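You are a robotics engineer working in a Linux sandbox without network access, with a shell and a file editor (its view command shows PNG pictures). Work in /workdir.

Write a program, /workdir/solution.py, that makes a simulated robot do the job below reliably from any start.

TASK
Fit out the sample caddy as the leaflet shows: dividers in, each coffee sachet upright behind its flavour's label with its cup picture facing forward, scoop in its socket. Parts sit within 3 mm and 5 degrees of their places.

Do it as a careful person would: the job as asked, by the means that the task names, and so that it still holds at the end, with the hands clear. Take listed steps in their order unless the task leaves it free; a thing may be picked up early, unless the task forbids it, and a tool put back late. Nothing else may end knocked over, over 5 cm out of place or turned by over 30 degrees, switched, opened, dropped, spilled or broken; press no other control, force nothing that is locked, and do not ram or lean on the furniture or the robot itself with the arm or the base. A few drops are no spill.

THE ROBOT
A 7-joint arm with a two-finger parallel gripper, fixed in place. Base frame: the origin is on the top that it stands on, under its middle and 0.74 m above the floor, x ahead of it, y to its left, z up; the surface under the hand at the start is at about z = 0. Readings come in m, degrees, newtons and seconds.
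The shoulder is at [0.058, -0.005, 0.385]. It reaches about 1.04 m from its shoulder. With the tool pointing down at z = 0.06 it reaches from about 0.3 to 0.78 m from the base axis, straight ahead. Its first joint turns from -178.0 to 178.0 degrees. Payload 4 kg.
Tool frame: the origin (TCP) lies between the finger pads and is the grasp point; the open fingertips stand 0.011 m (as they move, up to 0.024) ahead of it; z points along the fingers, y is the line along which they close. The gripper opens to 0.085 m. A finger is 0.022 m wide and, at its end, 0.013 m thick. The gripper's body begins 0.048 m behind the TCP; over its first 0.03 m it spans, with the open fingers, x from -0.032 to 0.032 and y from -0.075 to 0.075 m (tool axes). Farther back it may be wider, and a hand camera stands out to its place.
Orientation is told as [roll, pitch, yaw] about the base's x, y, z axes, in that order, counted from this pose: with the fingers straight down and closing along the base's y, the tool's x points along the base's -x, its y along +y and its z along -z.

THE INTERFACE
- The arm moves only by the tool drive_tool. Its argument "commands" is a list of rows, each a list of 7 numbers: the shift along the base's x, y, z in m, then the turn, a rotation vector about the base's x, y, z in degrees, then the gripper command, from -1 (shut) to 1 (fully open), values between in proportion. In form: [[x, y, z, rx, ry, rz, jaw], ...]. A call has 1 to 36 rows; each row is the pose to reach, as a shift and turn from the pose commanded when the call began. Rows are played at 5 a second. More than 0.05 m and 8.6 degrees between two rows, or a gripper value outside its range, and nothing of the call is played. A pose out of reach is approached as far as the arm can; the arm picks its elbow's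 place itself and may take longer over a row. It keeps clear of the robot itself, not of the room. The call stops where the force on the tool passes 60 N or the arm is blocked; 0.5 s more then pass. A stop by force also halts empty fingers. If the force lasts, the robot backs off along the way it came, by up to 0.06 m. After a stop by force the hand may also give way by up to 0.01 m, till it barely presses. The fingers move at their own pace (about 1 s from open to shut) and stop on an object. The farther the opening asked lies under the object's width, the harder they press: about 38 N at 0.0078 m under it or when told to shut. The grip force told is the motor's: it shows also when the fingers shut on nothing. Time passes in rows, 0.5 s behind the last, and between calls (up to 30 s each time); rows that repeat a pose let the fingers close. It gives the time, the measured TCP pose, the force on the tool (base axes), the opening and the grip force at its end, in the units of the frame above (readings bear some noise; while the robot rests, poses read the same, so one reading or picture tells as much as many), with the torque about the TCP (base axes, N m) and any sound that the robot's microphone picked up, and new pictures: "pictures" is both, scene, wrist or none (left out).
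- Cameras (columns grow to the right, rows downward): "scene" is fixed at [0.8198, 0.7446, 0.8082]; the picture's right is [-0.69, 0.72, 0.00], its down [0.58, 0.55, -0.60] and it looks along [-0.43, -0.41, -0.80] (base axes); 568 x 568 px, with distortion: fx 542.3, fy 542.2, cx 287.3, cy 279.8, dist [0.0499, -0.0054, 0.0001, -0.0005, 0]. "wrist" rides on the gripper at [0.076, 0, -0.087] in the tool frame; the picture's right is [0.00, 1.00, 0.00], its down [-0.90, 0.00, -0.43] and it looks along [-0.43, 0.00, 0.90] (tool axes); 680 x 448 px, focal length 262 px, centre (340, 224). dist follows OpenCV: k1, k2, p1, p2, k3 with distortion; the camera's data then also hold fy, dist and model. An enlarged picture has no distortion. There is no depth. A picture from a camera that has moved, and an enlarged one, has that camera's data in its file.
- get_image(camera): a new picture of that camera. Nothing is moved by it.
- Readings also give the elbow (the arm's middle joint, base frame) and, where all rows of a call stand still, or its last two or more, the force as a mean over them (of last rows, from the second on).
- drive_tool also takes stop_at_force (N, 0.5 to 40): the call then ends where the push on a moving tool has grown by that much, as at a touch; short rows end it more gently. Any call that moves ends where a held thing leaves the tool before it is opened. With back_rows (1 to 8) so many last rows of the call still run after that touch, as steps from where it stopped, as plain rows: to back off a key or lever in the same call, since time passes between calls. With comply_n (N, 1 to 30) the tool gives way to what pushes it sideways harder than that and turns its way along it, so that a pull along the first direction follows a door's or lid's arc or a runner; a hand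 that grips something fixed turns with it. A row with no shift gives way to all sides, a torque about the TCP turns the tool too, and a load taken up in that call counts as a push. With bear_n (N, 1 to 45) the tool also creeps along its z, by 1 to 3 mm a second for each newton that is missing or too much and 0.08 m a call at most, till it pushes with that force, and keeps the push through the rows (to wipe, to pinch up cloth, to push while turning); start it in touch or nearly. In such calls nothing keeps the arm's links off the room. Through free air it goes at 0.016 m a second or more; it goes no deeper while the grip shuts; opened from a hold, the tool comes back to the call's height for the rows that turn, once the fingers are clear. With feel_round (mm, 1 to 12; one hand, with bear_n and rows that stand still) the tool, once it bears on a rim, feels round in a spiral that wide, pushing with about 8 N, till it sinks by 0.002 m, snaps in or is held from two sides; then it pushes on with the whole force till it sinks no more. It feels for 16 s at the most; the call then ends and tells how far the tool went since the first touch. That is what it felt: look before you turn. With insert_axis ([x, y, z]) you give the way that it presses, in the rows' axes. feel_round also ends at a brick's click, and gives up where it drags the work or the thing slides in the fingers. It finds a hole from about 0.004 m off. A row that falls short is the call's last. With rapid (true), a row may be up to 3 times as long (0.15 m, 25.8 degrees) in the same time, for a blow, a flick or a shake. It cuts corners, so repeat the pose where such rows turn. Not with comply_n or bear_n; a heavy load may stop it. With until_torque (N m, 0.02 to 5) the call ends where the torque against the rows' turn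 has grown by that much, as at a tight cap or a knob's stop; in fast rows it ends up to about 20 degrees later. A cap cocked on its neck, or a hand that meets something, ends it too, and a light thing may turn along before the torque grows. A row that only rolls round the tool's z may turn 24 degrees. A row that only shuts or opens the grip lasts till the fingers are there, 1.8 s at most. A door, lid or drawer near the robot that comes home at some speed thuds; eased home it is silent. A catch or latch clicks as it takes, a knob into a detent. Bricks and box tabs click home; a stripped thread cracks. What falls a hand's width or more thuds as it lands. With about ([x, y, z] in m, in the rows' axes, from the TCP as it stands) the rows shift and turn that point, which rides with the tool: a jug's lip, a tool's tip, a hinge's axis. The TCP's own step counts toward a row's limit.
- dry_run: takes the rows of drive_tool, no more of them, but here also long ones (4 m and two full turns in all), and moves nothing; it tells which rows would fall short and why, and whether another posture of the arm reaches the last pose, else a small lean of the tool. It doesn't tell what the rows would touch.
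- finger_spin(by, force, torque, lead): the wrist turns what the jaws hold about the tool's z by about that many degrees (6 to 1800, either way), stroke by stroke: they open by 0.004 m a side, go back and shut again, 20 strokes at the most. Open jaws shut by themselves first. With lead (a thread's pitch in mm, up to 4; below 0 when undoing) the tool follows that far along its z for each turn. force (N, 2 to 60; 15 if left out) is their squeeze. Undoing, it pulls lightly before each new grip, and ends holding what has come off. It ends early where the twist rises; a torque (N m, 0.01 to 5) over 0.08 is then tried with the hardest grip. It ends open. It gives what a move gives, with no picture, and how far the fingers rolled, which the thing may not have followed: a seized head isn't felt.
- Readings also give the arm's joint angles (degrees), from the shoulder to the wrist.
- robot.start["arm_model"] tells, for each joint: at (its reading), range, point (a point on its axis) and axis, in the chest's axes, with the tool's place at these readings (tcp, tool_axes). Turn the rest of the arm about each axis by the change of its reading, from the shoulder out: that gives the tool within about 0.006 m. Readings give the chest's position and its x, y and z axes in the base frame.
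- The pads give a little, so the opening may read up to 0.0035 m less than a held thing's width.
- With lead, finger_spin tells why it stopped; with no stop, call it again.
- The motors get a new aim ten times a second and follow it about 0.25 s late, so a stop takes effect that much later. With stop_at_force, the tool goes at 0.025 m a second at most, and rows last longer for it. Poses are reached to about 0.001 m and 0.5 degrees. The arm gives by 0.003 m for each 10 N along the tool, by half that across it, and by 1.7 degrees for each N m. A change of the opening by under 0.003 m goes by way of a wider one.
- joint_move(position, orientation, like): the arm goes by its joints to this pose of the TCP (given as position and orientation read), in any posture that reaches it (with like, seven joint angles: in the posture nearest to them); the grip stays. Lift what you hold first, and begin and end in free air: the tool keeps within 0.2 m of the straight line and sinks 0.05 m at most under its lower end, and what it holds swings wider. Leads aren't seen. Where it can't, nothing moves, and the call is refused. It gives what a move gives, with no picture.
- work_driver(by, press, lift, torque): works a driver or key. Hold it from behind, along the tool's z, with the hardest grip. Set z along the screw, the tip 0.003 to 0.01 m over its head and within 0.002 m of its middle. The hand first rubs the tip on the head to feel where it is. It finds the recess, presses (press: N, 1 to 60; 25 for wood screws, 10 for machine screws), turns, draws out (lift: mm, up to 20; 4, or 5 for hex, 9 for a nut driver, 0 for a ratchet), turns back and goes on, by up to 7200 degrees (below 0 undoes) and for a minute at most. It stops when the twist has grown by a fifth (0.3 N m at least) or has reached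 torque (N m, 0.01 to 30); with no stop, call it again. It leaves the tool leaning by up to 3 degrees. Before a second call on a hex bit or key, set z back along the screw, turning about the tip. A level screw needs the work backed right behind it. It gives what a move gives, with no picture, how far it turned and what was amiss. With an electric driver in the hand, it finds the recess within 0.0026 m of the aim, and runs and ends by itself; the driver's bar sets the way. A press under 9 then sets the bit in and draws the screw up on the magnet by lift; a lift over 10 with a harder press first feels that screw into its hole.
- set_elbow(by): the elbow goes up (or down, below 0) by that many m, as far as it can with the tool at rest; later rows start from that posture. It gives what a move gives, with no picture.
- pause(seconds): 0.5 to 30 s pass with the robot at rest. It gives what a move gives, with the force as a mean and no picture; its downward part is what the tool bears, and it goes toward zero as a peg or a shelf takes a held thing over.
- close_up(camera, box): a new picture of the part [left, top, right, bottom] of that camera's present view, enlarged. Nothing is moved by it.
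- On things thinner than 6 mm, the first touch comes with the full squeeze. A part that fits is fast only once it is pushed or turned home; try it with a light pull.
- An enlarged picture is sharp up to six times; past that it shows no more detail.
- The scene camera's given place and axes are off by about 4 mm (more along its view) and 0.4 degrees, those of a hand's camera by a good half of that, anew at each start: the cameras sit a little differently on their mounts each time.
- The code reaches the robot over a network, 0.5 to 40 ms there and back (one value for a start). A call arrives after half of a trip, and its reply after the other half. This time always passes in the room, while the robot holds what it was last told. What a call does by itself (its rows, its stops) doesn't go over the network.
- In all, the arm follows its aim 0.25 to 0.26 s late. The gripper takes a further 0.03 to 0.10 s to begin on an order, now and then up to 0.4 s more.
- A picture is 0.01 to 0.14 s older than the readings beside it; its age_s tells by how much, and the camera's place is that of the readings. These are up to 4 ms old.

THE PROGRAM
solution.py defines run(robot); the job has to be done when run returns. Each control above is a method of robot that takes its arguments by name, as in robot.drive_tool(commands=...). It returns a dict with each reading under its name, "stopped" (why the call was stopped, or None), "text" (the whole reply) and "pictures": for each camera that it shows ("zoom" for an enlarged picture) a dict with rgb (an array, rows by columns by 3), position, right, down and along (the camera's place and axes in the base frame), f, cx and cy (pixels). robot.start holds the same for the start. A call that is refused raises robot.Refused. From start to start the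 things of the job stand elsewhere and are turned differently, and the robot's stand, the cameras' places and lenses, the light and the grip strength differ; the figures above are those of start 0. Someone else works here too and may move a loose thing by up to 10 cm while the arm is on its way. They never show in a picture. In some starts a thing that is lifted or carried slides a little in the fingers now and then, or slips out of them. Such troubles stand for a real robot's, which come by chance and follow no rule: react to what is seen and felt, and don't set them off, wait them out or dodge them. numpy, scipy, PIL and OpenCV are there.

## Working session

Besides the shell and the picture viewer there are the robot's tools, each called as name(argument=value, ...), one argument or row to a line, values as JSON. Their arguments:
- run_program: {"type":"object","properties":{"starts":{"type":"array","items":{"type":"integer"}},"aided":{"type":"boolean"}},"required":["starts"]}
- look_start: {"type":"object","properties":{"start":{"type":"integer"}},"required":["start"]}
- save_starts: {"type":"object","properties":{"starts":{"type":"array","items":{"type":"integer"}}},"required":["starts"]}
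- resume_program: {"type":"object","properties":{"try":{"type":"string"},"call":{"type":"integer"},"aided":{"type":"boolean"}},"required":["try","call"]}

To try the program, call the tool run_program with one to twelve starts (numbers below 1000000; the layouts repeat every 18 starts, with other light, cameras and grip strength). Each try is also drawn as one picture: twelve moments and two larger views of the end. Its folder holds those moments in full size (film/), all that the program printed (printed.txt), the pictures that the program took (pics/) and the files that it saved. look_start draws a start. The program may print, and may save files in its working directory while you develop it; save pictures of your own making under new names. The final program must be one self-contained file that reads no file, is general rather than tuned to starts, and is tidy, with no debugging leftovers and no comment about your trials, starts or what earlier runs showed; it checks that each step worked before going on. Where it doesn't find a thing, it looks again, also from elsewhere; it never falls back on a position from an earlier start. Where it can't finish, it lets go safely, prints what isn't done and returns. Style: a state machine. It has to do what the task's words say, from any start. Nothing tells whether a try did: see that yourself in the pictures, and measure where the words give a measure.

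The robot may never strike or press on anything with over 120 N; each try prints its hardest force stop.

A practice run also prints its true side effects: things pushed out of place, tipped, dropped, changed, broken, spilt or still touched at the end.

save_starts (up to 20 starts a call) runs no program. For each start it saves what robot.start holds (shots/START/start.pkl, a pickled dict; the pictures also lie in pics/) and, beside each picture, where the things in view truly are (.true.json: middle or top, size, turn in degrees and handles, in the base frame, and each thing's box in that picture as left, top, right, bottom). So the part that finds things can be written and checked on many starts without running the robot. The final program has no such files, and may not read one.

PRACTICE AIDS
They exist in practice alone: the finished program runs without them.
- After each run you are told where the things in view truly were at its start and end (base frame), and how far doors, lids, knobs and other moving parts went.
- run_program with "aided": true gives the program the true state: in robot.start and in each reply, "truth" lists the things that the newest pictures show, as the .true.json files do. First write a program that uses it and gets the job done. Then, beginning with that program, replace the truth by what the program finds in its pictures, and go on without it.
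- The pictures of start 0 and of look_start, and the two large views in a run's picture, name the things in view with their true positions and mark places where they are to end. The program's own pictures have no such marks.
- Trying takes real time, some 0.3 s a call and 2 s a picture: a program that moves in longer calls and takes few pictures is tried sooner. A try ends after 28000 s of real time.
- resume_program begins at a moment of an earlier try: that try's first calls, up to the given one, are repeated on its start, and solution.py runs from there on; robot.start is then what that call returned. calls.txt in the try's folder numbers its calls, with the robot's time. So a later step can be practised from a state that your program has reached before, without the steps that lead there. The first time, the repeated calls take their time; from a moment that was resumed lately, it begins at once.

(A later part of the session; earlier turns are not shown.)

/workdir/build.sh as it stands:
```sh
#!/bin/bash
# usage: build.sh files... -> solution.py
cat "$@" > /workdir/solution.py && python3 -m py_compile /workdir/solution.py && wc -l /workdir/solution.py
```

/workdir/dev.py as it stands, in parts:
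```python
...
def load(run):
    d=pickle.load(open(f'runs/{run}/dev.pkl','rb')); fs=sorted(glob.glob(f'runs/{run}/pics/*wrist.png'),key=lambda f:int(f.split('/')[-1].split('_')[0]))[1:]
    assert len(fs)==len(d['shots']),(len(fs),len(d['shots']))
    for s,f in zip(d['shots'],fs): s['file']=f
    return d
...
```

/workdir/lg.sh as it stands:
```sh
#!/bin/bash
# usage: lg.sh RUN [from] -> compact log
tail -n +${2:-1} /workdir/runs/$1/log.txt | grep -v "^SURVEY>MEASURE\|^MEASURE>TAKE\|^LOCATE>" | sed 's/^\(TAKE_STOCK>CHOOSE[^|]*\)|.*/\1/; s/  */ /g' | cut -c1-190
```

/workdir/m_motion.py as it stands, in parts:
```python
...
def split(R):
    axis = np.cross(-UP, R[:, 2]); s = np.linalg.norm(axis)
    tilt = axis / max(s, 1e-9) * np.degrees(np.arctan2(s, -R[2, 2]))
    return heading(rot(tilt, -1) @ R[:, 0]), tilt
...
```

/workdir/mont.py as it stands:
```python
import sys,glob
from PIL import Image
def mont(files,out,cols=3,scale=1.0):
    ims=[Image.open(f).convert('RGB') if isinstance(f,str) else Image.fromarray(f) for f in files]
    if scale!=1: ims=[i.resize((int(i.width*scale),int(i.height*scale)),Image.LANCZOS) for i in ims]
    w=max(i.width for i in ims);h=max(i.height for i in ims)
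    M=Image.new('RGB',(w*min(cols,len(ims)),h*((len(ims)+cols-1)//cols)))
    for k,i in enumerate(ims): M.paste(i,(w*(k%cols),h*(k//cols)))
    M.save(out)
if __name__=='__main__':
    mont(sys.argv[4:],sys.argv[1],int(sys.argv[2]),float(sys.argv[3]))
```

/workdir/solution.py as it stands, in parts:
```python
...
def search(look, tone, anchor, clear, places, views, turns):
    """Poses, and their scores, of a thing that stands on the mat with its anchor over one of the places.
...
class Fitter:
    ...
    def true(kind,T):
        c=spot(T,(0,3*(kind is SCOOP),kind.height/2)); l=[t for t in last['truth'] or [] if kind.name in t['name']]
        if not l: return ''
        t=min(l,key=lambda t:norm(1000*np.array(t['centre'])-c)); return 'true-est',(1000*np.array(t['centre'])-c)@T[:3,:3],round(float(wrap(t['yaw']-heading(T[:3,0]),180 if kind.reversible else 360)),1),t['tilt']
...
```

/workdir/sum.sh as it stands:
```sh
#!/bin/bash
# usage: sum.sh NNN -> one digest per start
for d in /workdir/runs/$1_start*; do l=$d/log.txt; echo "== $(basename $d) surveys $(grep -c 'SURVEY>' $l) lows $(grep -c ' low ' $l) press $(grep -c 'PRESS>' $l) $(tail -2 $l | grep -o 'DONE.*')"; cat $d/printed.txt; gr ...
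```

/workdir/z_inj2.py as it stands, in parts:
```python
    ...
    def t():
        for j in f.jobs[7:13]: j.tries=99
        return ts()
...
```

```bash
cd /workdir && ./sum.sh 035 | cut -c1-200; ./lg.sh 035_start141 | head -75
```

```text
== 035_start140 surveys 1 lows 31 press 3 DONE #382 t582 cpu0
FINAL 1.0/0 1.0/0 0.0/2 0.0/2 2.2/0 1.0/0 1.0/0 BAD-25.1/0 BAD-26.0/0 BAD-26.0/0 BAD-51.0/0 BAD-52.0/0 BAD-52.0/0 1.5/0 rss 313 caddy [ -5.2 -75.2   0.   -0.1   0. ]
== 035_start141 surveys 2 lows 30 press 4 DONE #469 t713 cpu0
INSERT>PUT_BACK #231 t346 cpu0
RELEASE>SURVEY #251 t373 cpu0
CHECK>GRASP #332 t525 cpu0 true-est [-0.7  1.4  1. ] -0.4 2 ADJ [-1.5  2.5  0.   0.5  0. ]
CHECK>GRASP #383 t595 cpu0 true-est [-2.7 -1.2  4. ] -0.4 2 ADJ [-2.5  0.3 -0.  -0.4  0. ]
CHECK>GRASP #423 t652 cpu0 true-est [-2.7 -1.8  6. ] -1.4 2 ADJ [-5.5  1.9  0.   0.2  0. ]
FINAL 1.0/2 1.0/2 1.0/2 1.0/3 3.0/2 1.4/2 3.0/2 BAD-26.2/2 BAD-25.0/2 BAD-24.1/2 BAD-52.1/2 BAD-51.0/2 BAD-50.0/2 BAD-5.0/2 rss 342 caddy [ 13.4 -73.7   4.    0.1   0. ]
== 035_start142 surveys 1 lows 40 press 2 DONE #443 t671 cpu0
FINAL 0.0/0 0.0/0 0.0/0 0.0/2 1.0/0 1.0/0 2.0/0 BAD-27.0/0 BAD-26.0/0 BAD-26.1/0 BAD-53.0/0 BAD-52.0/0 BAD-52.0/0 0.5/1 rss 311 caddy [ -8.8 -74.1   0.    0.1   0. ]
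== 035_start144 surveys 5 lows 130 press 4 DONE #1361 t1863 cpu0
INSERT>PUT_BACK #200 t262 cpu1
RELEASE>SURVEY #211 t279 cpu0
INSERT>PUT_BACK #411 t554 cpu1
RELEASE>SURVEY #423 t572 cpu0
INSERT>PUT_BACK #615 t830 cpu1
RELEASE>SURVEY #625 t846 cpu0
INSERT>PUT_BACK #972 t1306 cpu1
RELEASE>SURVEY #999 t1352 cpu0
CHECK>GRASP #1282 t1754 cpu0 true-est [-2.1 -1.2  4. ] -1.7 2 ADJ [-4.   0.2  0.   0.1  0. ]
CHECK>GRASP #1313 t1802 cpu1 true-est [-0.1 -0.2  7. ] -0.7 2 ADJ [-1.3  3.  -0.   0.6  0. ]
FINAL 1.0/2 1.0/2 1.4/2 1.4/2 BAD-3.3/2 1.4/2 BAD-3.6/2 BAD-25.2/2 BAD-25.0/2 BAD-24.2/2 BAD-51.1/2 BAD-51.0/2 BAD-50.1/2 BAD-4.9/2 rss 450 caddy [ 29.5 -73.9   4.    0.1
TAKE_STOCK>CHOOSE #25 t47 cpu26 
CHOOSE>AIM #25 t47 cpu0 long divider back grooves
AIM>GRASP #27 t77 cpu0 [-0.9 64.3 0. -0.3 0. ] moved [0.3 0.2 0.1] true-est [-0.4 -0.7 0. ] -0.1 0 lean 0 cost 2
 inject 10.4 -3.1
GRASP>CARRY #31 t86 cpu0 w 4.1 [ 74. 51. 22. 100. -35. 33. 60.]
CARRY>INSERT #33 t90 cpu0 w 4.1 [ 66. 51. 30. 80. -28. 56. 60.]
 low [ 0.4 -0. 46.4] aim [-0. 0.3] end -1 calls 3 F [ 2.8 -0.7 0.7] 
 low [ 0.7 -0. 10. ] aim [2. 0.3] end 0 calls 11 F [0.3 1. 2.6] 
INSERT>RELEASE #52 t112 cpu0
RELEASE>PRESS #54 t114 cpu0
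PRESS>CHECK #58 t120 cpu0
CHECK>CHOOSE #60 t124 cpu0 true-est [0.4 0.5 0. ] -0.1 0
CHOOSE>AIM #60 t124 cpu0 long divider front grooves
AIM>GRASP #62 t126 cpu0 [ -0.6 113.6 0. -0.4 0. ] moved [ 0.2 -0.7 0. ] true-est [-0.5 -0.1 0. ] -0.0 0 lean 0 cost 2
 inject 12.7 3.9
GRASP>CARRY #66 t134 cpu0 w 3.9 [ 82. 52. 23. 97. -26. 40. 44.]
CARRY>INSERT #68 t139 cpu0 w 3.9 [ 60. 52. 24. 76. -22. 57. 57.]
 low [ 1.9 0.2 49.7] aim [-0.4 0.5] end 1 calls 3 F [-0.3 0.4 1.4] 
 low [-3.2 1.7 33.9] aim [-2.4 0.5] end -1 calls 4 F [2.5 0.4 1.1] 
 low [ 0.7 0.3 48.5] aim [-0.4 0.5] end 1 calls 4 F [-1.1 0.9 2.6] 
 low [-1.6 -0.1 47.4] aim [-2.4 0.5] end 1 calls 4 F [-1.1 0.9 4.3] 
 low [-1.4 0.5 12.1] aim [-4.4 0.5] end 0 calls 16 F [ 1.1 -1. 1. ] 
INSERT>RELEASE #110 t185 cpu0
RELEASE>PRESS #112 t188 cpu0
PRESS>CHECK #116 t194 cpu0
CHECK>CHOOSE #118 t197 cpu0 true-est [-1.6 0.5 0. ] -0.1 0
CHOOSE>AIM #118 t197 cpu0 short divider left slots
AIM>GRASP #120 t202 cpu0 [-306.1 71.3 0. -90.7 0. ] moved [-0.5 0.6 0.1] true-est [ 0.7 -0.2 0. ] 0.3 0 lean 21 cost 83
 inject 10.0 -4.5
GRASP>CARRY #124 t210 cpu0 w 4.3 [ 42. 47. 27. 126. -47. 36. 24.]
CARRY>INSERT #126 t216 cpu0 w 4.3 [ 53. 60. 33. 62. -39. 86. -19.]
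 low [-0.1 -0.9 51.8] aim [-0. -1.] end -1 calls 9 F [ 0.1 -0.7 3.3] 
 low [ 3.6 -0.3 35.7] aim [ 2. -1.] end 0 calls 8 F [-1.2 -0.4 -1.4] 
INSERT>RELEASE #148 t241 cpu0
RELEASE>PRESS #150 t243 cpu0
PRESS>CHECK #154 t250 cpu0
CHECK>CHOOSE #156 t254 cpu0 true-est [-0.5 0.6 0. ] -0.1 0
CHOOSE>AIM #156 t254 cpu0 short divider right slots
AIM>GRASP #159 t260 cpu0 [-307.3 -69.1 0. -90.5 0. ] moved [-0.1 -0.4 -0.5] true-est [0.3 0. 0. ] 0.2 0 lean 18 cost 17
 inject 11.9 5.0
GRASP>CARRY #163 t268 cpu0 w 3.8 [ 33. 58. 31. 93. -34. 64. 14.]
CARRY>INSERT #165 t273 cpu0 w 3.8 [ 55. 65. 31. 46. -38. 90. -31.]
 low [-0.8 -0.6 53.5] aim [0. 0.] end 0 calls 12 F [-0.9 -1.8 5.2] 
 low [ 0.3 1.1 53.6] aim [0. 1.5] end 1 calls 6 F [-1.4 -1.8 5.3] 
 low [-1.2 1. 53.7] aim [-2. 1.5] end 1 calls 8 F [-2. -1.6 4.2] 
 low [-4.2 2.3 50.7] aim [-4. 1.5] end 0 calls 7 F [0.7 0.3 5.2] 
 low [-3.5 1.5 54.9] aim [-4. 0.] end -1 calls 11 F [ 0.7 -0.6 5.4] 
INSERT>REGRIP #221 t331 cpu0
REGRIP>CARRY #227 t341 cpu0
CARRY>INSERT #229 t345 cpu0 w 3.9 [ 54. 65. 27. 47. -36. 88. -31.]
INSERT>PUT_BACK #231 t346 cpu0
PUT_BACK>CARRY #231 t346 cpu0
CARRY>INSERT #233 t352 cpu0 w 3.9 [ 34. 49. 30. 98. -29. 60. 10.]
 low [-0.2 1.7 21.4] aim [0. 0.] end 0 calls 4 F [-1.2 -1.1 5.7] 
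 low [0.1 0.9 8.4] aim [0. 1.5] end 0 calls 8 F [-0.1 0.4 -0.7] 
INSERT>RELEASE #249 t371 cpu0
RELEASE>SURVEY #251 t373 cpu0
TAKE_STOCK>CHOOSE #274 t411 cpu18 
CHOOSE>AIM #274 t411 cpu0 short divider right slots
AIM>GRASP #276 t432 cpu0 [-306. -74.1 0. -90.9 0. ] moved [-0.4 -0.8 -0.8] true-est [1. 0.5 0. ] 1.0 0 lean 15 cost 31
GRASP>CARRY #280 t441 cpu0 w 4.0 [ 39. 57. 37. 101. -43. 54. 20.]
CARRY>INSERT #282 t447 cpu0 w 4.0 [ 59. 67. 38. 46. -44. 90. -30.]
 low [ 0. 0.4 30.4] aim [-0. 0.] end 0 calls 3 F [-0.4 -0.3 0.7] 
INSERT>RELEASE #288 t456 cpu0
RELEASE>PRESS #290 t459 cpu0
PRESS>CHECK #294 t465 cpu0
CHECK>CHOOSE #296 t468 cpu0 true-est [-0.5 -0.1 5. ] -0.4 2
CHOOSE>AIM #296 t468 cpu0 medium roast sachet back row
AIM>GRASP #298 t472 cpu0 [-205.9 -54.6 -0. 180. 0. ] moved [-0. -0. -0.1] true-est [0.7 0.4 0. ] 0.1 0 lean 0 cost 6
 inject 9.9 -4.3
GRASP>CARRY #302 t479 cpu0 w 2.5 [ 50. 42. 20. 108. -18. 36. 71.]
CARRY>INSERT #305 t488 cpu0 w 2.5 [ 83. 54. 68. 90. -52. 72. -96.]
 low [ 1.3 0.2 51.6] aim [ 0.4 -0.3] end 0 calls 4 F [-0.5 0.2 5.5] 
 low [ 1.2 -0.3 52.1] aim [0.4 1.2] end -1 calls 4 F [ 0.6 -0.1 4.4] 
 low [ 1.5 1. 52.3] aim [2.4 1.2] end -1 calls 3 F [ 0.9 -0.7 2.8] 
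```

```bash
cd /workdir && ./lg.sh 035_start144 | head -48 | cut -c1-150; sed -n '215,232p' runs/035_start141/calls.txt | cut -c1-220; ls -la --time-style=full-iso runs/035_start14*/log.txt runs/035_start14*/film.png; grep -c REGRIP runs/035_start14*/log.txt; uptime; ps aux --sort=-%cpu | head -5 | cut -c1-150
```

```text
TAKE_STOCK>CHOOSE #24 t41 cpu22 
CHOOSE>AIM #24 t41 cpu0 long divider back grooves
AIM>GRASP #26 t66 cpu0 [ 3.3 66.5 0. 179.9 0. ] moved [-0.3 0.3 -0. ] true-est [-0.5 0.3 0. ] -0.0 0 lean 3 cost 5
 inject 13.5 -5.8
GRASP>CARRY #30 t74 cpu0 w 3.9 [ 59. 49. 27. 108. -38. 30. -7.]
CARRY>INSERT #32 t78 cpu0 w 3.9 [ 66. 52. 33. 81. -32. 60. -25.]
 low [ 0.1 1.5 46.7] aim [0. 0.] end -1 calls 3 F [0.5 0.4 1.8] 
 low [ 2.6 0.2 43.5] aim [2. 0.] end -1 calls 5 F [ 2.3 -1. 1.2] 
 low [ 3.9 0.9 37.3] aim [4. 0.] end 0 calls 7 F [-0.3 -1.2 5.4] 
 low [ 4.1 2.6 40.5] aim [4. 1.5] end 1 calls 8 F [-0.3 -0.7 3.5] 
 low [ 1.8 0.7 33.1] aim [2. 1.5] end 1 calls 11 F [-1.4 0.2 3.9] 
INSERT>REGRIP #78 t129 cpu1
REGRIP>CARRY #84 t138 cpu0
CARRY>INSERT #86 t142 cpu0 w 3.8 [ 65. 51. 30. 81. -30. 59. -27.]
 low [ 1.3 2.1 48.1] aim [0.1 1.4] end -1 calls 5 F [2.2 0.2 1.5] 
 low [ 2.1 0.9 48.1] aim [2.1 1.5] end 1 calls 3 F [-1.5 0.4 0.7] 
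 low [-1.6 1.2 37.4] aim [0.1 1.4] end -1 calls 11 F [ 0. -0.6 1.2] 
 low [ 2.2 0.6 49.5] aim [2.1 1.5] end 1 calls 3 F [-2. 0.2 2.4] 
 low [ 1. 1.6 48.2] aim [0.1 1.4] end 1 calls 3 F [-0. 0.5 1.3] 
 low [-2. 2.2 44.9] aim [-1.9 1.4] end 1 calls 3 F [-1. -0.3 0.8] 
 low [-4.3 1.9 38.6] aim [-3.9 1.4] end -1 calls 12 F [1.4 0.1 0.8] 
 low [-2.7 1.4 46.9] aim [-1.9 1.4] end 1 calls 4 F [-1.1 -0.2 1.4] 
 low [-4.9 1.2 35.5] aim [-3.9 1.4] end -1 calls 10 F [ 0.7 -0.4 -0.1] 
 low [-1.8 2.5 48.7] aim [-1.9 1.4] end 1 calls 4 F [-0.3 -0.6 1.6] 
 low [-3.1 2.1 48.4] aim [-3.9 1.4] end 1 calls 3 F [-0. 1. 1.6] 
 low [-5.3 1.2 46.6] aim [-5.9 1.4] end 1 calls 5 F [-1.1 -0.2 2.9] 
 low [-8.7 0.7 52.8] aim [-7.9 1.4] end -1 calls 2 F [0.7 0. 1.5] 
 low [-7.1 1.2 48.4] aim [-5.9 1.4] end -1 calls 3 F [ 1.8 -0.3 0.4] 
 low [-2.8 1.2 47.6] aim [-3.9 1.4] end 1 calls 4 F [-0.2 -0.6 3. ] 
 low [-4.8 1.9 46.9] aim [-5.9 1.4] end 1 calls 4 F [0.9 0.2 2.7] 
INSERT>PUT_BACK #200 t262 cpu1
PUT_BACK>CARRY #200 t262 cpu0
CARRY>INSERT #202 t266 cpu0 w 3.8 [ 54. 44. 24. 102. -28. 42. -15.]
 low [-1.1 0.4 -1.2] aim [0. 0.] end 0 calls 5 F [-0.1 0.5 0.6] 
INSERT>RELEASE #209 t277 cpu0
RELEASE>SURVEY #211 t279 cpu0
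TAKE_STOCK>CHOOSE #235 t322 cpu133 
CHOOSE>AIM #235 t322 cpu0 long divider back grooves
AIM>GRASP #237 t355 cpu0 [ 5.1 64.8 0. -179.9 0. ] moved [-0.2 0.3 -0.1] true-est [-0.6 0.3 0. ] -0.0 0 lean 3 cost 6
GRASP>CARRY #241 t363 cpu0 w 4.2 [ 18. 56. -33. 102. 44. 38. -76.]
CARRY>INSERT #243 t367 cpu0 w 4.2 [ 29. 55. -40. 80. 35. 60. -75.]
 low [-1.1 1.7 38.1] aim [-0.2 2. ] end -1 calls 4 F [ 0.4 -0.6 1.5] 
 low [ 3.5 2.9 50.1] aim [1.8 2. ] end 1 calls 6 F [-0.2 1. 3.1] 
 low [ 0. 1.7 45.9] aim [-0.2 2. ] end 1 calls 4 F [-2.2 -0.1 3.7] 
 low [-2.2 1.4 40.9] aim [-2.2 2. ] end -1 calls 7 F [ 0.3 -0.4 0.9] 
 low [-0.6 2.4 46.4] aim [-0.2 2. ] end 1 calls 3 F [-1.6 -0.4 1.3] 
INSERT>REGRIP #280 t408 cpu0
REGRIP>CARRY #286 t417 cpu0
215 324.8 s drive_tool
216 325.8 s drive_tool
217 326.7 s drive_tool
218 327.6 s drive_tool
219 328.6 s drive_tool
220 329.5 s drive_tool
221 330.7 s drive_tool
222 331.8 s drive_tool
223 334.1 s drive_tool
224 336.7 s drive_tool
225 337.6 s drive_tool
226 339.4 s drive_tool
227 340.7 s drive_tool
228 343.0 s drive_tool
229 345.2 s drive_tool
230 346.5 s drive_tool
231 346.5 s get_image
232 348.9 s drive_tool
-rw-r--r-- 1 agent agent 1300334 1970-01-01 00:00:00.000000000 +0000 runs/035_start140/film.png
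-rw-r--r-- 1 agent agent    7161 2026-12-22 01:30:54.309644050 +0000 runs/035_start140/log.txt
-rw-r--r-- 1 agent agent 1385697 1970-01-01 00:00:00.000000000 +0000 runs/035_start141/film.png
-rw-r--r-- 1 agent agent    8654 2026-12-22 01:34:34.777644050 +0000 runs/035_start141/log.txt
-rw-r--r-- 1 agent agent 1339097 1970-01-01 00:00:00.000000000 +0000 runs/035_start142/film.png
-rw-r--r-- 1 agent agent    7952 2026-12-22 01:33:38.845644050 +0000 runs/035_start142/log.txt
-rw-r--r-- 1 agent agent 1363183 1970-01-01 00:00:00.000000000 +0000 runs/035_start144/film.png
-rw-r--r-- 1 agent agent   20367 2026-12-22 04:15:12.557644050 +0000 runs/035_start144/log.txt
runs/035_start140/log.txt:4
runs/035_start141/log.txt:2
runs/035_start142/log.txt:6
runs/035_start144/log.txt:14
 04:20:59 up 11:50,  0 users,  load average: 0.00, 0.01, 0.00
USER       PID %CPU %MEM    VSZ   RSS TTY      STAT START   TIME COMMAND
root         1  0.1  0.2  62368 11344 ?        S<Ll Dec21   1:06 /process_api --firecracker-init --addr 0.0.0.0:2024 --max-ws-buffer-size 32768 --bloc
root        41  0.0  0.0      0     0 ?        SN   Dec21   0:41 [khugepaged]
root      5404  0.0  0.0      0     0 ?        I    04:20   0:00 [kdamond.0]
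```

```bash
cd /workdir && cat > t_cad.py <<'EOF'
exec(open('dev.py').read())
for r in ('035_start141','035_start144','035_start142','035_start140'):
    d=pickle.load(open(f'runs/{r}/dev.pkl','rb')); prev=None; print(r)
    for s in d['shots']:
        c=[t for t in s['truth'] or [] if 'sample caddy' in t['name']]
        if c:
            k=(tuple(np.round(1000*np.array(c[0]['centre']))),c[0]['tilt'])
            if k!=prev: print('  ',lastn if prev else None,'->',s['n'],s['state'],s['job'],k)
            prev=k; lastn=s['n']
EOF
python3 t_cad.py; for r in 140 142; do ./lg.sh 035_start$r | grep -A3 "INSERT>REGRIP" | cut -c1-120; done
```

```text
035_start141
   None -> 4 SURVEY None ((np.float64(435.0), np.float64(451.0), np.float64(34.0)), 0)
   35 -> 60 CHECK 0 ((np.float64(434.0), np.float64(451.0), np.float64(34.0)), 0)
   70 -> 118 CHECK 1 ((np.float64(434.0), np.float64(450.0), np.float64(34.0)), 0)
   128 -> 156 CHECK 2 ((np.float64(435.0), np.float64(451.0), np.float64(34.0)), 0)
   167 -> 231 INSERT 3 ((np.float64(435.0), np.float64(471.0), np.float64(38.0)), 2)
   332 -> 343 CHECK 4 ((np.float64(434.0), np.float64(471.0), np.float64(38.0)), 2)
035_start144
   None -> 8 SURVEY None ((np.float64(399.0), np.float64(435.0), np.float64(34.0)), 0)
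   34 -> 88 INSERT 0 ((np.float64(395.0), np.float64(433.0), np.float64(40.0)), 5)
   88 -> 216 SURVEY 0 ((np.float64(387.0), np.float64(435.0), np.float64(40.0)), 5)
   246 -> 290 INSERT 0 ((np.float64(386.0), np.float64(436.0), np.float64(40.0)), 5)
   290 -> 428 SURVEY 0 ((np.float64(380.0), np.float64(437.0), np.float64(39.0)), 3)
   456 -> 497 INSERT 0 ((np.float64(380.0), np.float64(436.0), np.float64(39.0)), 3)
   497 -> 628 SURVEY 0 ((np.float64(374.0), np.float64(435.0), np.float64(38.0)), 2)
   659 -> 695 CHECK 0 ((np.float64(373.0), np.float64(435.0), np.float64(38.0)), 2)
   706 -> 754 INSERT 1 ((np.float64(365.0), np.float64(435.0), np.float64(38.0)), 2)
   754 -> 810 CHECK 1 ((np.float64(366.0), np.float64(435.0), np.float64(38.0)), 2)
   1033 -> 1049 CHECK 2 ((np.float64(366.0), np.float64(434.0), np.float64(38.0)), 2)
035_start142
   None -> 4 SURVEY None ((np.float64(435.0), np.float64(451.0), np.float64(34.0)), 0)
   36 -> 77 INSERT 0 ((np.float64(434.0), np.float64(450.0), np.float64(34.0)), 0)
   77 -> 93 CHECK 0 ((np.float64(434.0), np.float64(451.0), np.float64(34.0)), 0)
   173 -> 210 CHECK 2 ((np.float64(434.0), np.float64(450.0), np.float64(34.0)), 0)
   220 -> 254 CHECK 3 ((np.float64(434.0), np.float64(451.0), np.float64(34.0)), 0)
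035_start140
   None -> 4 SURVEY None ((np.float64(435.0), np.float64(451.0), np.float64(34.0)), 0)
   35 -> 85 INSERT 0 ((np.float64(435.0), np.float64(452.0), np.float64(34.0)), 0)
   104 -> 130 CHECK 1 ((np.float64(436.0), np.float64(451.0), np.float64(34.0)), 0)
   140 -> 163 CHECK 2 ((np.float64(435.0), np.float64(451.0), np.float64(34.0)), 0)
INSERT>REGRIP #75 t135 cpu0
REGRIP>CARRY #81 t144 cpu0
CARRY>INSERT #83 t148 cpu0 w 4.0 [ 32. 54. -36. 78. 34. 59. 16.]
 low [ 1.4 0.6 -0.2] aim [ 0.7 -0. ] end 0 calls 4 F [-0.8 -0.2 -0.4] 
--
INSERT>REGRIP #241 t377 cpu0
REGRIP>CARRY #247 t386 cpu0
CARRY>INSERT #249 t390 cpu0 w 2.6 [ 34. 48. -32. 79. 31. 73. 18.]
 low [-1. -1.1 44. ] aim [-0.1 -0. ] end -1 calls 5 F [0.1 0.6 6.5] 
INSERT>REGRIP #67 t139 cpu0
REGRIP>CARRY #73 t149 cpu0
CARRY>INSERT #75 t153 cpu0 w 4.0 [ 31. 55. -38. 78. 36. 59. 15.]
 low [ 0.1 0.4 -0.1] aim [-0. 0.8] end 0 calls 11 F [-0.7 -0.2 1.8] 
--
INSERT>REGRIP #144 t239 cpu0
REGRIP>CARRY #150 t248 cpu0
CARRY>INSERT #152 t252 cpu0 w 4.1 [ 31. 57. -37. 72. 35. 62. 18.]
 low [-1.4 0.4 -0. ] aim [-0.1 0.7] end 0 calls 4 F [-0.4 1.1 0.6] 
--
INSERT>REGRIP #367 t555 cpu0
REGRIP>CARRY #373 t565 cpu0
CARRY>INSERT #375 t570 cpu0 w 2.3 [ 40. 51. -28. 69. 22. 60. 21.]
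 low [ 0.1 0.9 46. ] aim [-0. 0.4] end 0 calls 4 F [-0.4 0.9 5.4] 
```

```bash
cd /workdir && cp -r src src_v4 && ./build.sh src/[a-i]_*.py && python3 - <<'EOF'
import ast,re
s=open('solution.py').read(); L=s.split('\n')
print('long',[(i+1,len(l)) for i,l in enumerate(L) if len(l)>120])
t=ast.parse(s); names=set()
for n in ast.walk(t):
    if isinstance(n,(ast.FunctionDef,ast.ClassDef)): names.add(n.name)
for n in t.body:
    if isinstance(n,ast.Assign):
        for x in ast.walk(n.targets[0]):
            if isinstance(x,ast.Name): names.add(x.id)
    if isinstance(n,(ast.Import,ast.ImportFrom)): names|={a.asname or a.name for a in n.names}
print('once',[n for n in names if len(re.findall(r'\b'+n+r'\b',s))<2])
print([l.strip() for l in L if re.search(r'open\(|print\(|truth|pickle|trial|TODO|debug',l)])
print('blank3',[i for i in range(len(L)-3) if L[i]==L[i+1]==L[i+2]==''])
print('sections',[(L[i-2]=='',L[i-1]=='') for i,l in enumerate(L) if l.startswith('# ----')])
print('\n'.join(l.strip() for l in L[88:640] if '#' in l or '"""' in l)[:6000])
EOF
tail -5 solution.py
```

```text
1637 /workdir/solution.py
long []
once ['adjust', 'release', '__post_init__', 'carry', 'look_below', 'put_back', 'leave', 'insert', 'regrip', 'take_stock', 'choose', 'check', 'locate']
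['print("Not done: the caddy and its labels weren\'t found.")', 'print(f"Not done: {job.kind.name} in the {job.where}.")']
blank3 []
sections [(False, True), (True, True), (True, True), (True, True), (True, True), (True, True), (True, True), (True, True)]
# ---------------------------------------------------------------------------- pictures
MAT_COLOUR = np.array([96.0, 124.0, 100.0])     # every picture is balanced to this
"""How red and how yellow the pixels are, whatever their brightness."""
"""For each material, how much each pixel looks like it (1) or like the bare mat instead (below 0)."""
"""A picture with the place of the camera that took it."""
"""The same view, blind where these convex lumps are."""
"""The same view, seeing no farther than the first of these things (boxes and a pose) at each pixel."""
"""Correct the camera's pose by the error of its mount."""
"""Balanced colours at these pixels; NaN where nothing of the room is seen."""
"""The tones as bytes, blurred twice as much at each level."""
"""How much these pixels look like the given materials; NaN where nothing is seen."""
"""The image's values between its pixels; 0 outside it."""
"""The factors that give the mat, seen at some of these points, its true colour."""
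# ---------------------------------------------------------------------------- matching
"""Rows that describe a thing's look: points of one material. Where out is given, the
and so do the telling points."""
"""Per pose: how well the materials match, how clear their edges are, and how many views show it.
Views count the more the more steeply they look down, as less is hidden from them."""
"""How well the pictures bear out each of the poses; 0 where they show less of the look than least."""
"""Poses shifted along and turned about the thing's own axes, which pass through the middle of its look."""
"""The best pose near start. spread tells how far to search along and about the thing's axes."""
"""Move the pose to the middle of the score's peak, one axis at a time."""
"""The best poses, no two of them nearer than apart."""
# ---------------------------------------------------------------------------- the arm
CAMERA = pose((76, 0, -87)) @ turned(Y, -25.4) @ turned(Z, 90)      # in the tool's frame
"""An orientation as a turn about the vertical and then a tilt (a rotation vector)."""
"""How far the fingertips stand ahead of the TCP."""
"""Convex lumps that cover what the wrist camera sees of the hand."""
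"""Moves the tool and keeps the last readings."""
"""The wrist's distance from the shoulder and the last three joint angles at tool poses."""
"""0 for easy tool poses, growing to 1 at the arm's limits."""
"""Poses along the straight line, turning the way round that the wrist allows."""
"""Whether the last joint would have to pass its stop on the way."""
"""The arm lands a little differently each time, so moves count from the mean of its nearby landings."""
"""Go through the poses; False if the arm was stopped or fell short."""
"""Rise, and go by the joints to an easy posture high above the goal."""
# ---------------------------------------------------------------------------- the things
"""The edges of a level rectangle with these ranges of x and y."""
"""Points on a sachet's front (-1) or back (1)."""
"""More of a sachet's look, which a rack would hide or which tells little while it stands."""
"""The slots of a long divider, which show dark against other wood."""
"""The top edge of a divider, which is what tells it from the caddy's own wood."""
"""A sort of part."""
usual: tuple            # the scores of its look on the mat and of its crest in the caddy
lying: tuple            # tilt and lift of the part on its back and on its front
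anchor: tuple           # a point that has its tone from every side
crest: np.ndarray = None        # what shows of it in the caddy
more: np.ndarray = None         # what else shows of it when it has fallen
solid: list = None      # boxes that enclose it, as (low corner, high corner)
drop: float = 0         # it may be let go this far above its seat
BOWL = np.array([0.0, -6.0, 91.0])      # the middle of the scoop's rim
RACK, CLUTTER = 22, 40      # the heights of the racks' cleats and of the tallest fitting on the mat
# The caddy's origin is on the mat, under the middle of its box; the labels face -y.
"""The corners of each of its boxes."""
"""One step of the leaflet: a kind of part and its seat in the caddy."""
# ---------------------------------------------------------------------------- finding things
"""Poses, and their scores, of a thing that stands on the mat with its anchor over one of the places.
Only places are tried where the anchor has this tone and a ring of the radius clear hasn't."""
        return State.DONE


def run(robot):
    Fitter(robot).run()
```

run_program(
  starts=[2000,2001,2002,2003],
)

```text
start 2000: the program ran to its end; ended at 591 s after 324 calls; force stops 0; side effects: none; picture: runs/036_start2000/film.png
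truly, at the start (base frame, m): long divider middle [0.295, 0.44, 0.036], turned 90.0 degrees; long divider middle [0.245, 0.44, 0.036], turned 90.0 degrees; short divider middle [0.43, 0.135, 0.036], turned -180.0 degrees; short divider middle [0.29, 0.135, 0.036], turned -180.0 degrees; medium roast sachet middle [0.25, 0.235, 0.058], turned 90.0 degrees; medium roast sachet middle [0.415, 0.655, 0.058], turned 90.0 degrees; medium roast sachet middle [0.415, 0.235, 0.058], turned -90.0 degrees; chocolate sachet middle [0.47, 0.235, 0.058], turned 90.0 degrees; chocolate sachet middle [0.36, 0.655, 0.058], turned -90.0 degrees; chocolate sachet middle [0.305, 0.235, 0.058], turned 90.0 degrees; vanilla nut sachet middle [0.36, 0.235, 0.058], turned 90.0 degrees; vanilla nut sachet middle [0.305, 0.655, 0.058], turned 90.0 degrees; vanilla nut sachet middle [0.47, 0.655, 0.058], turned 90.0 degrees; coffee scoop middle [0.407, 0.75, 0.063], turned 90.0 degrees; sample caddy middle [0.435, 0.451, 0.034], turned 90.0 degrees; caddy board middle [0.36, 0.44, 0.019], turned 90.0 degrees
truly, at the end (base frame, m): long divider middle [0.423, 0.435, 0.042], turned 90.0 degrees; long divider middle [0.449, 0.435, 0.042], turned 90.0 degrees; short divider middle [0.435, 0.473, 0.042], turned -180.0 degrees; short divider middle [0.436, 0.397, 0.042], turned 180.0 degrees; medium roast sachet middle [0.41, 0.36, 0.064], turned 90.0 degrees; medium roast sachet middle [0.437, 0.359, 0.064], turned 90.0 degrees; medium roast sachet middle [0.462, 0.358, 0.064], turned 90.0 degrees; chocolate sachet middle [0.41, 0.436, 0.064], turned 90.0 degrees; chocolate sachet middle [0.462, 0.435, 0.064], turned 90.0 degrees; chocolate sachet middle [0.436, 0.436, 0.064], turned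 90.0 degrees; vanilla nut sachet middle [0.436, 0.511, 0.064], turned 90.0 degrees; vanilla nut sachet middle [0.409, 0.51, 0.064], turned 90.0 degrees; vanilla nut sachet middle [0.461, 0.512, 0.064], turned 90.0 degrees; coffee scoop middle [0.433, 0.572, 0.069], turned 90.0 degrees; sample caddy middle [0.435, 0.451, 0.034], turned 90.0 degrees; caddy board middle [0.36, 0.44, 0.019], turned 90.0 degrees

start 2001: the program ran to its end; ended at 595 s after 344 calls; force stops 0; side effects: none; picture: runs/036_start2001/film.png
truly, at the start (base frame, m): long divider middle [0.41, 0.295, 0.036], turned 180.0 degrees; long divider middle [0.41, 0.245, 0.036], turned 180.0 degrees; short divider middle [0.715, 0.43, 0.036], turned -90.0 degrees; short divider middle [0.715, 0.29, 0.036], turned -90.0 degrees; medium roast sachet middle [0.615, 0.25, 0.058], turned 180.0 degrees; medium roast sachet middle [0.195, 0.415, 0.058], turned 180.0 degrees; medium roast sachet middle [0.615, 0.415, 0.058], turned 0.0 degrees; chocolate sachet middle [0.615, 0.47, 0.058], turned 180.0 degrees; chocolate sachet middle [0.195, 0.36, 0.058], turned 0.0 degrees; chocolate sachet middle [0.615, 0.305, 0.058], turned 180.0 degrees; vanilla nut sachet middle [0.615, 0.36, 0.058], turned 180.0 degrees; vanilla nut sachet middle [0.195, 0.305, 0.058], turned 180.0 degrees; vanilla nut sachet middle [0.195, 0.47, 0.058], turned 180.0 degrees; coffee scoop middle [0.1, 0.407, 0.063], turned 180.0 degrees; burp cloth middle [-0.073, 0.392, 0.019]; sample caddy middle [0.399, 0.435, 0.034], turned 180.0 degrees
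truly, at the end (base frame, m): long divider middle [0.416, 0.421, 0.042], turned -180.0 degrees; long divider middle [0.416, 0.447, 0.042], turned -180.0 degrees; short divider middle [0.378, 0.434, 0.042], turned 90.0 degrees; short divider middle [0.454, 0.434, 0.042], turned 90.0 degrees; medium roast sachet middle [0.491, 0.434, 0.064], turned 180.0 degrees; medium roast sachet middle [0.492, 0.408, 0.064], turned 180.0 degrees; medium roast sachet middle [0.49, 0.46, 0.064], turned 180.0 degrees; chocolate sachet middle [0.416, 0.435, 0.064], turned -180.0 degrees; chocolate sachet middle [0.414, 0.46, 0.064], turned -180.0 degrees; chocolate sachet middle [0.415, 0.406, 0.064], turned -180.0 degrees; vanilla nut sachet middle [0.34, 0.408, 0.064], turned -180.0 degrees; vanilla nut sachet middle [0.339, 0.46, 0.064], turned 180.0 degrees; vanilla nut sachet middle [0.338, 0.434, 0.064], turned -180.0 degrees; coffee scoop middle [0.279, 0.431, 0.069], turned -179.0 degrees; sample caddy middle [0.399, 0.434, 0.034], turned -180.0 degrees; caddy board middle [0.41, 0.36, 0.019], turned 180.0 degrees

start 2002: the program ran to its end; ended at 797 s after 438 calls; force stops 0; side effects: none; picture: runs/036_start2002/film.png
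truly, at the start (base frame, m): long divider middle [0.36, 0.295, 0.036], turned 180.0 degrees; long divider middle [0.36, 0.245, 0.036], turned 180.0 degrees; short divider middle [0.665, 0.43, 0.036], turned -90.0 degrees; short divider middle [0.665, 0.29, 0.036], turned -90.0 degrees; medium roast sachet middle [0.565, 0.25, 0.058], turned 180.0 degrees; medium roast sachet middle [0.145, 0.415, 0.058], turned 180.0 degrees; medium roast sachet middle [0.565, 0.415, 0.058], turned 0.0 degrees; chocolate sachet middle [0.565, 0.47, 0.058], turned 180.0 degrees; chocolate sachet middle [0.145, 0.36, 0.058], turned 0.0 degrees; chocolate sachet middle [0.565, 0.305, 0.058], turned 180.0 degrees; vanilla nut sachet middle [0.565, 0.36, 0.058], turned 180.0 degrees; vanilla nut sachet middle [0.145, 0.305, 0.058], turned 180.0 degrees; vanilla nut sachet middle [0.145, 0.47, 0.058], turned 180.0 degrees; coffee scoop middle [0.05, 0.407, 0.063], turned 180.0 degrees; sample caddy middle [0.349, 0.435, 0.034], turned 180.0 degrees; caddy board middle [0.36, 0.36, 0.019], turned 180.0 degrees
truly, at the end (base frame, m): long divider middle [0.365, 0.422, 0.042], turned -180.0 degrees; long divider middle [0.365, 0.448, 0.042], turned -180.0 degrees; short divider middle [0.327, 0.435, 0.042], turned 90.0 degrees; short divider middle [0.403, 0.435, 0.042], turned -90.0 degrees; medium roast sachet middle [0.442, 0.435, 0.064], turned -180.0 degrees; medium roast sachet middle [0.441, 0.408, 0.064], turned 180.0 degrees; medium roast sachet middle [0.44, 0.461, 0.064], turned -180.0 degrees; chocolate sachet middle [0.365, 0.435, 0.064], turned 180.0 degrees; chocolate sachet middle [0.365, 0.461, 0.064], turned 180.0 degrees; chocolate sachet middle [0.365, 0.41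, 0.064], turned 180.0 degrees; vanilla nut sachet middle [0.29, 0.409, 0.064], turned -180.0 degrees; vanilla nut sachet middle [0.29, 0.46, 0.064], turned -180.0 degrees; vanilla nut sachet middle [0.289, 0.436, 0.064], turned -180.0 degrees; coffee scoop middle [0.228, 0.431, 0.069], turned -180.0 degrees; sample caddy middle [0.349, 0.435, 0.034], turned -180.0 degrees; caddy board middle [0.36, 0.36, 0.019], turned 180.0 degrees

start 2003: the program ran to its end; ended at 835 s after 468 calls; force stops 0; side effects: none; picture: runs/036_start2003/film.png
truly, at the start (base frame, m): long divider middle [0.36, 0.295, 0.036], turned 180.0 degrees; long divider middle [0.36, 0.245, 0.036], turned 180.0 degrees; short divider middle [0.665, 0.43, 0.036], turned -90.0 degrees; short divider middle [0.665, 0.29, 0.036], turned -90.0 degrees; medium roast sachet middle [0.565, 0.25, 0.058], turned 180.0 degrees; medium roast sachet middle [0.145, 0.415, 0.058], turned 180.0 degrees; medium roast sachet middle [0.565, 0.415, 0.058], turned 0.0 degrees; chocolate sachet middle [0.565, 0.47, 0.058], turned 180.0 degrees; chocolate sachet middle [0.145, 0.36, 0.058], turned 0.0 degrees; chocolate sachet middle [0.565, 0.305, 0.058], turned 180.0 degrees; vanilla nut sachet middle [0.565, 0.36, 0.058], turned 180.0 degrees; vanilla nut sachet middle [0.145, 0.305, 0.058], turned 180.0 degrees; vanilla nut sachet middle [0.145, 0.47, 0.058], turned 180.0 degrees; coffee scoop middle [0.077, 0.429, 0.017], turned -174.0 degrees; caddy board middle [0.36, 0.36, 0.019], turned 180.0 degrees; sample caddy middle [0.349, 0.435, 0.034], turned 180.0 degrees
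truly, at the end (base frame, m): long divider middle [0.365, 0.423, 0.042], turned -180.0 degrees; long divider middle [0.364, 0.449, 0.042], turned 180.0 degrees; short divider middle [0.403, 0.436, 0.042], turned 93.0 degrees; short divider middle [0.326, 0.436, 0.042], turned -89.0 degrees; medium roast sachet middle [0.442, 0.435, 0.064], turned 180.0 degrees; medium roast sachet middle [0.441, 0.409, 0.064], turned -180.0 degrees; medium roast sachet middle [0.441, 0.462, 0.064], turned 180.0 degrees; chocolate sachet middle [0.365, 0.437, 0.064], turned -180.0 degrees; chocolate sachet middle [0.365, 0.463, 0.064], turned -180.0 degrees; chocolate sachet middle [0.366, 0.41, 0.064], turned 180.0 degrees; vanilla nut sachet middle [0.29, 0.41, 0.064], turned -180.0 degrees; vanilla nut sachet middle [0.29, 0.462, 0.064], turned -180.0 degrees; vanilla nut sachet middle [0.288, 0.437, 0.064], turned -180.0 degrees; coffee scoop middle [0.227, 0.432, 0.069], turned 180.0 degrees; sample caddy middle [0.349, 0.436, 0.034], turned -180.0 degrees; caddy board middle [0.36, 0.36, 0.019], turned 180.0 degrees
```

```bash
cd /workdir; ls -la --time-style=full-iso runs/036_start2000 | head -20; for d in runs/036_start*; do echo $d; cat $d/printed.txt; ls -d --time-style=full-iso -l $d $d/pics | cut -c20-; tail -1 $d/calls.txt; ls $d/pics | wc -l; done; uptime
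```

```text
total 1400
drwxr-xr-x   4 agent agent    4096 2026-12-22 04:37:25.353644050 +0000 .
drwxr-xr-x 114 agent agent    4096 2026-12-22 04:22:19.681644050 +0000 ..
-rw-r--r--   1 agent agent    7240 1970-01-01 00:00:00.000000000 +0000 calls.txt
drwxr-xr-x   2 agent agent    4096 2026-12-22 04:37:25.197644050 +0000 film
-rw-r--r--   1 agent agent 1326061 1970-01-01 00:00:00.000000000 +0000 film.png
drwxr-xr-x   2 agent agent    4096 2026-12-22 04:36:47.706274978 +0000 pics
-rw-r--r--   1 agent agent       0 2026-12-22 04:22:20.411291911 +0000 printed.txt
-rw-r--r--   1 agent agent   80737 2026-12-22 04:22:19.690808809 +0000 solution.py
runs/036_start2000
agent 4096 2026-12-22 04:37:25.353644050 +0000 runs/036_start2000
agent 4096 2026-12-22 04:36:47.706274978 +0000 runs/036_start2000/pics
324 590.9 s drive_tool
114
runs/036_start2001
agent 4096 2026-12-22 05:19:49.365644050 +0000 runs/036_start2001
agent 4096 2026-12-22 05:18:16.340449201 +0000 runs/036_start2001/pics
344 595.0 s drive_tool
116
runs/036_start2002
agent  4096 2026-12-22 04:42:38.249644050 +0000 runs/036_start2002
agent 12288 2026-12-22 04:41:52.980147922 +0000 runs/036_start2002/pics
438 796.8 s drive_tool
208
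runs/036_start2003
agent 4096 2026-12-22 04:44:31.605644050 +0000 runs/036_start2003
agent 4096 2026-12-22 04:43:44.254890574 +0000 runs/036_start2003/pics
468 835.2 s drive_tool
154
 05:20:42 up 12:50,  0 users,  load average: 0.03, 0.01, 0.00
```

View /workdir/runs/036_start2003/film.png

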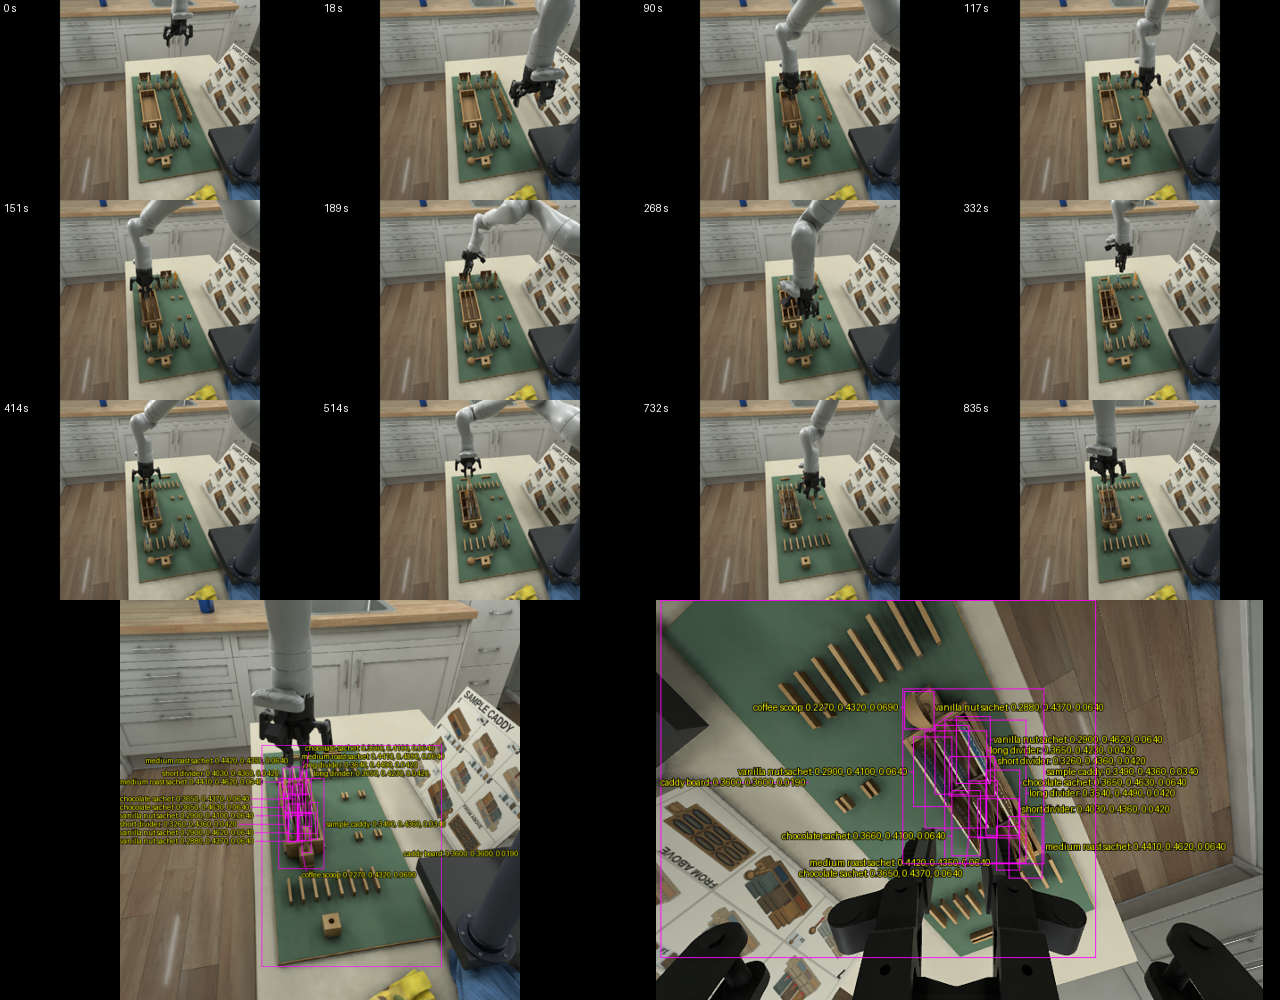

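```bash
cd /workdir && python3 - <<'EOF'
import glob,os,re,collections
R=collections.defaultdict(list)
for d in glob.glob('runs/0[23]*_start*'):
    try:
        n=int(d.split('start')[1]); t=float(open(d+'/calls.txt').read().split('\n')[-2].split()[1])
        w=os.path.getmtime(d+'/film')-os.path.getmtime(d+'/solution.py')
        if t>150: R[n%18].append(round(w/t,1))
    except Exception as e: pass
for k in range(18):
    c=any('cloth' in open(f).read() for s in (k,k+18) for f in glob.glob(f'shots/{s}/**/*.true.json',recursive=True))
    print(k,'cloth' if c else '',R[k])
EOF
```

```text
0  [4.5, 5.0, 5.3, 5.8]
1  [1.3, 1.3]
2  [1.3, 1.8, 1.4, 1.5]
3  [5.8, 4.4, 6.1, 4.7, 4.6]
4  [1.5, 1.5, 2.0, 1.3]
5  [1.6, 2.1, 1.7, 1.4, 1.4]
6  [1.9, 1.5]
7  [1.4, 3.1]
8  [1.5, 1.9]
9  [2.1, 1.4]
10  [1.9, 1.4, 1.5]
11  [1.6, 1.6, 1.9, 1.4, 1.4]
12  [1.5, 2.0]
13  [1.4, 1.6]
14  [2.1, 1.5, 1.4]
15  [1.5, 1.0, 1.4, 2.0, 1.4]
16  [1.9, 1.5, 1.4]
17  [2.0]
```

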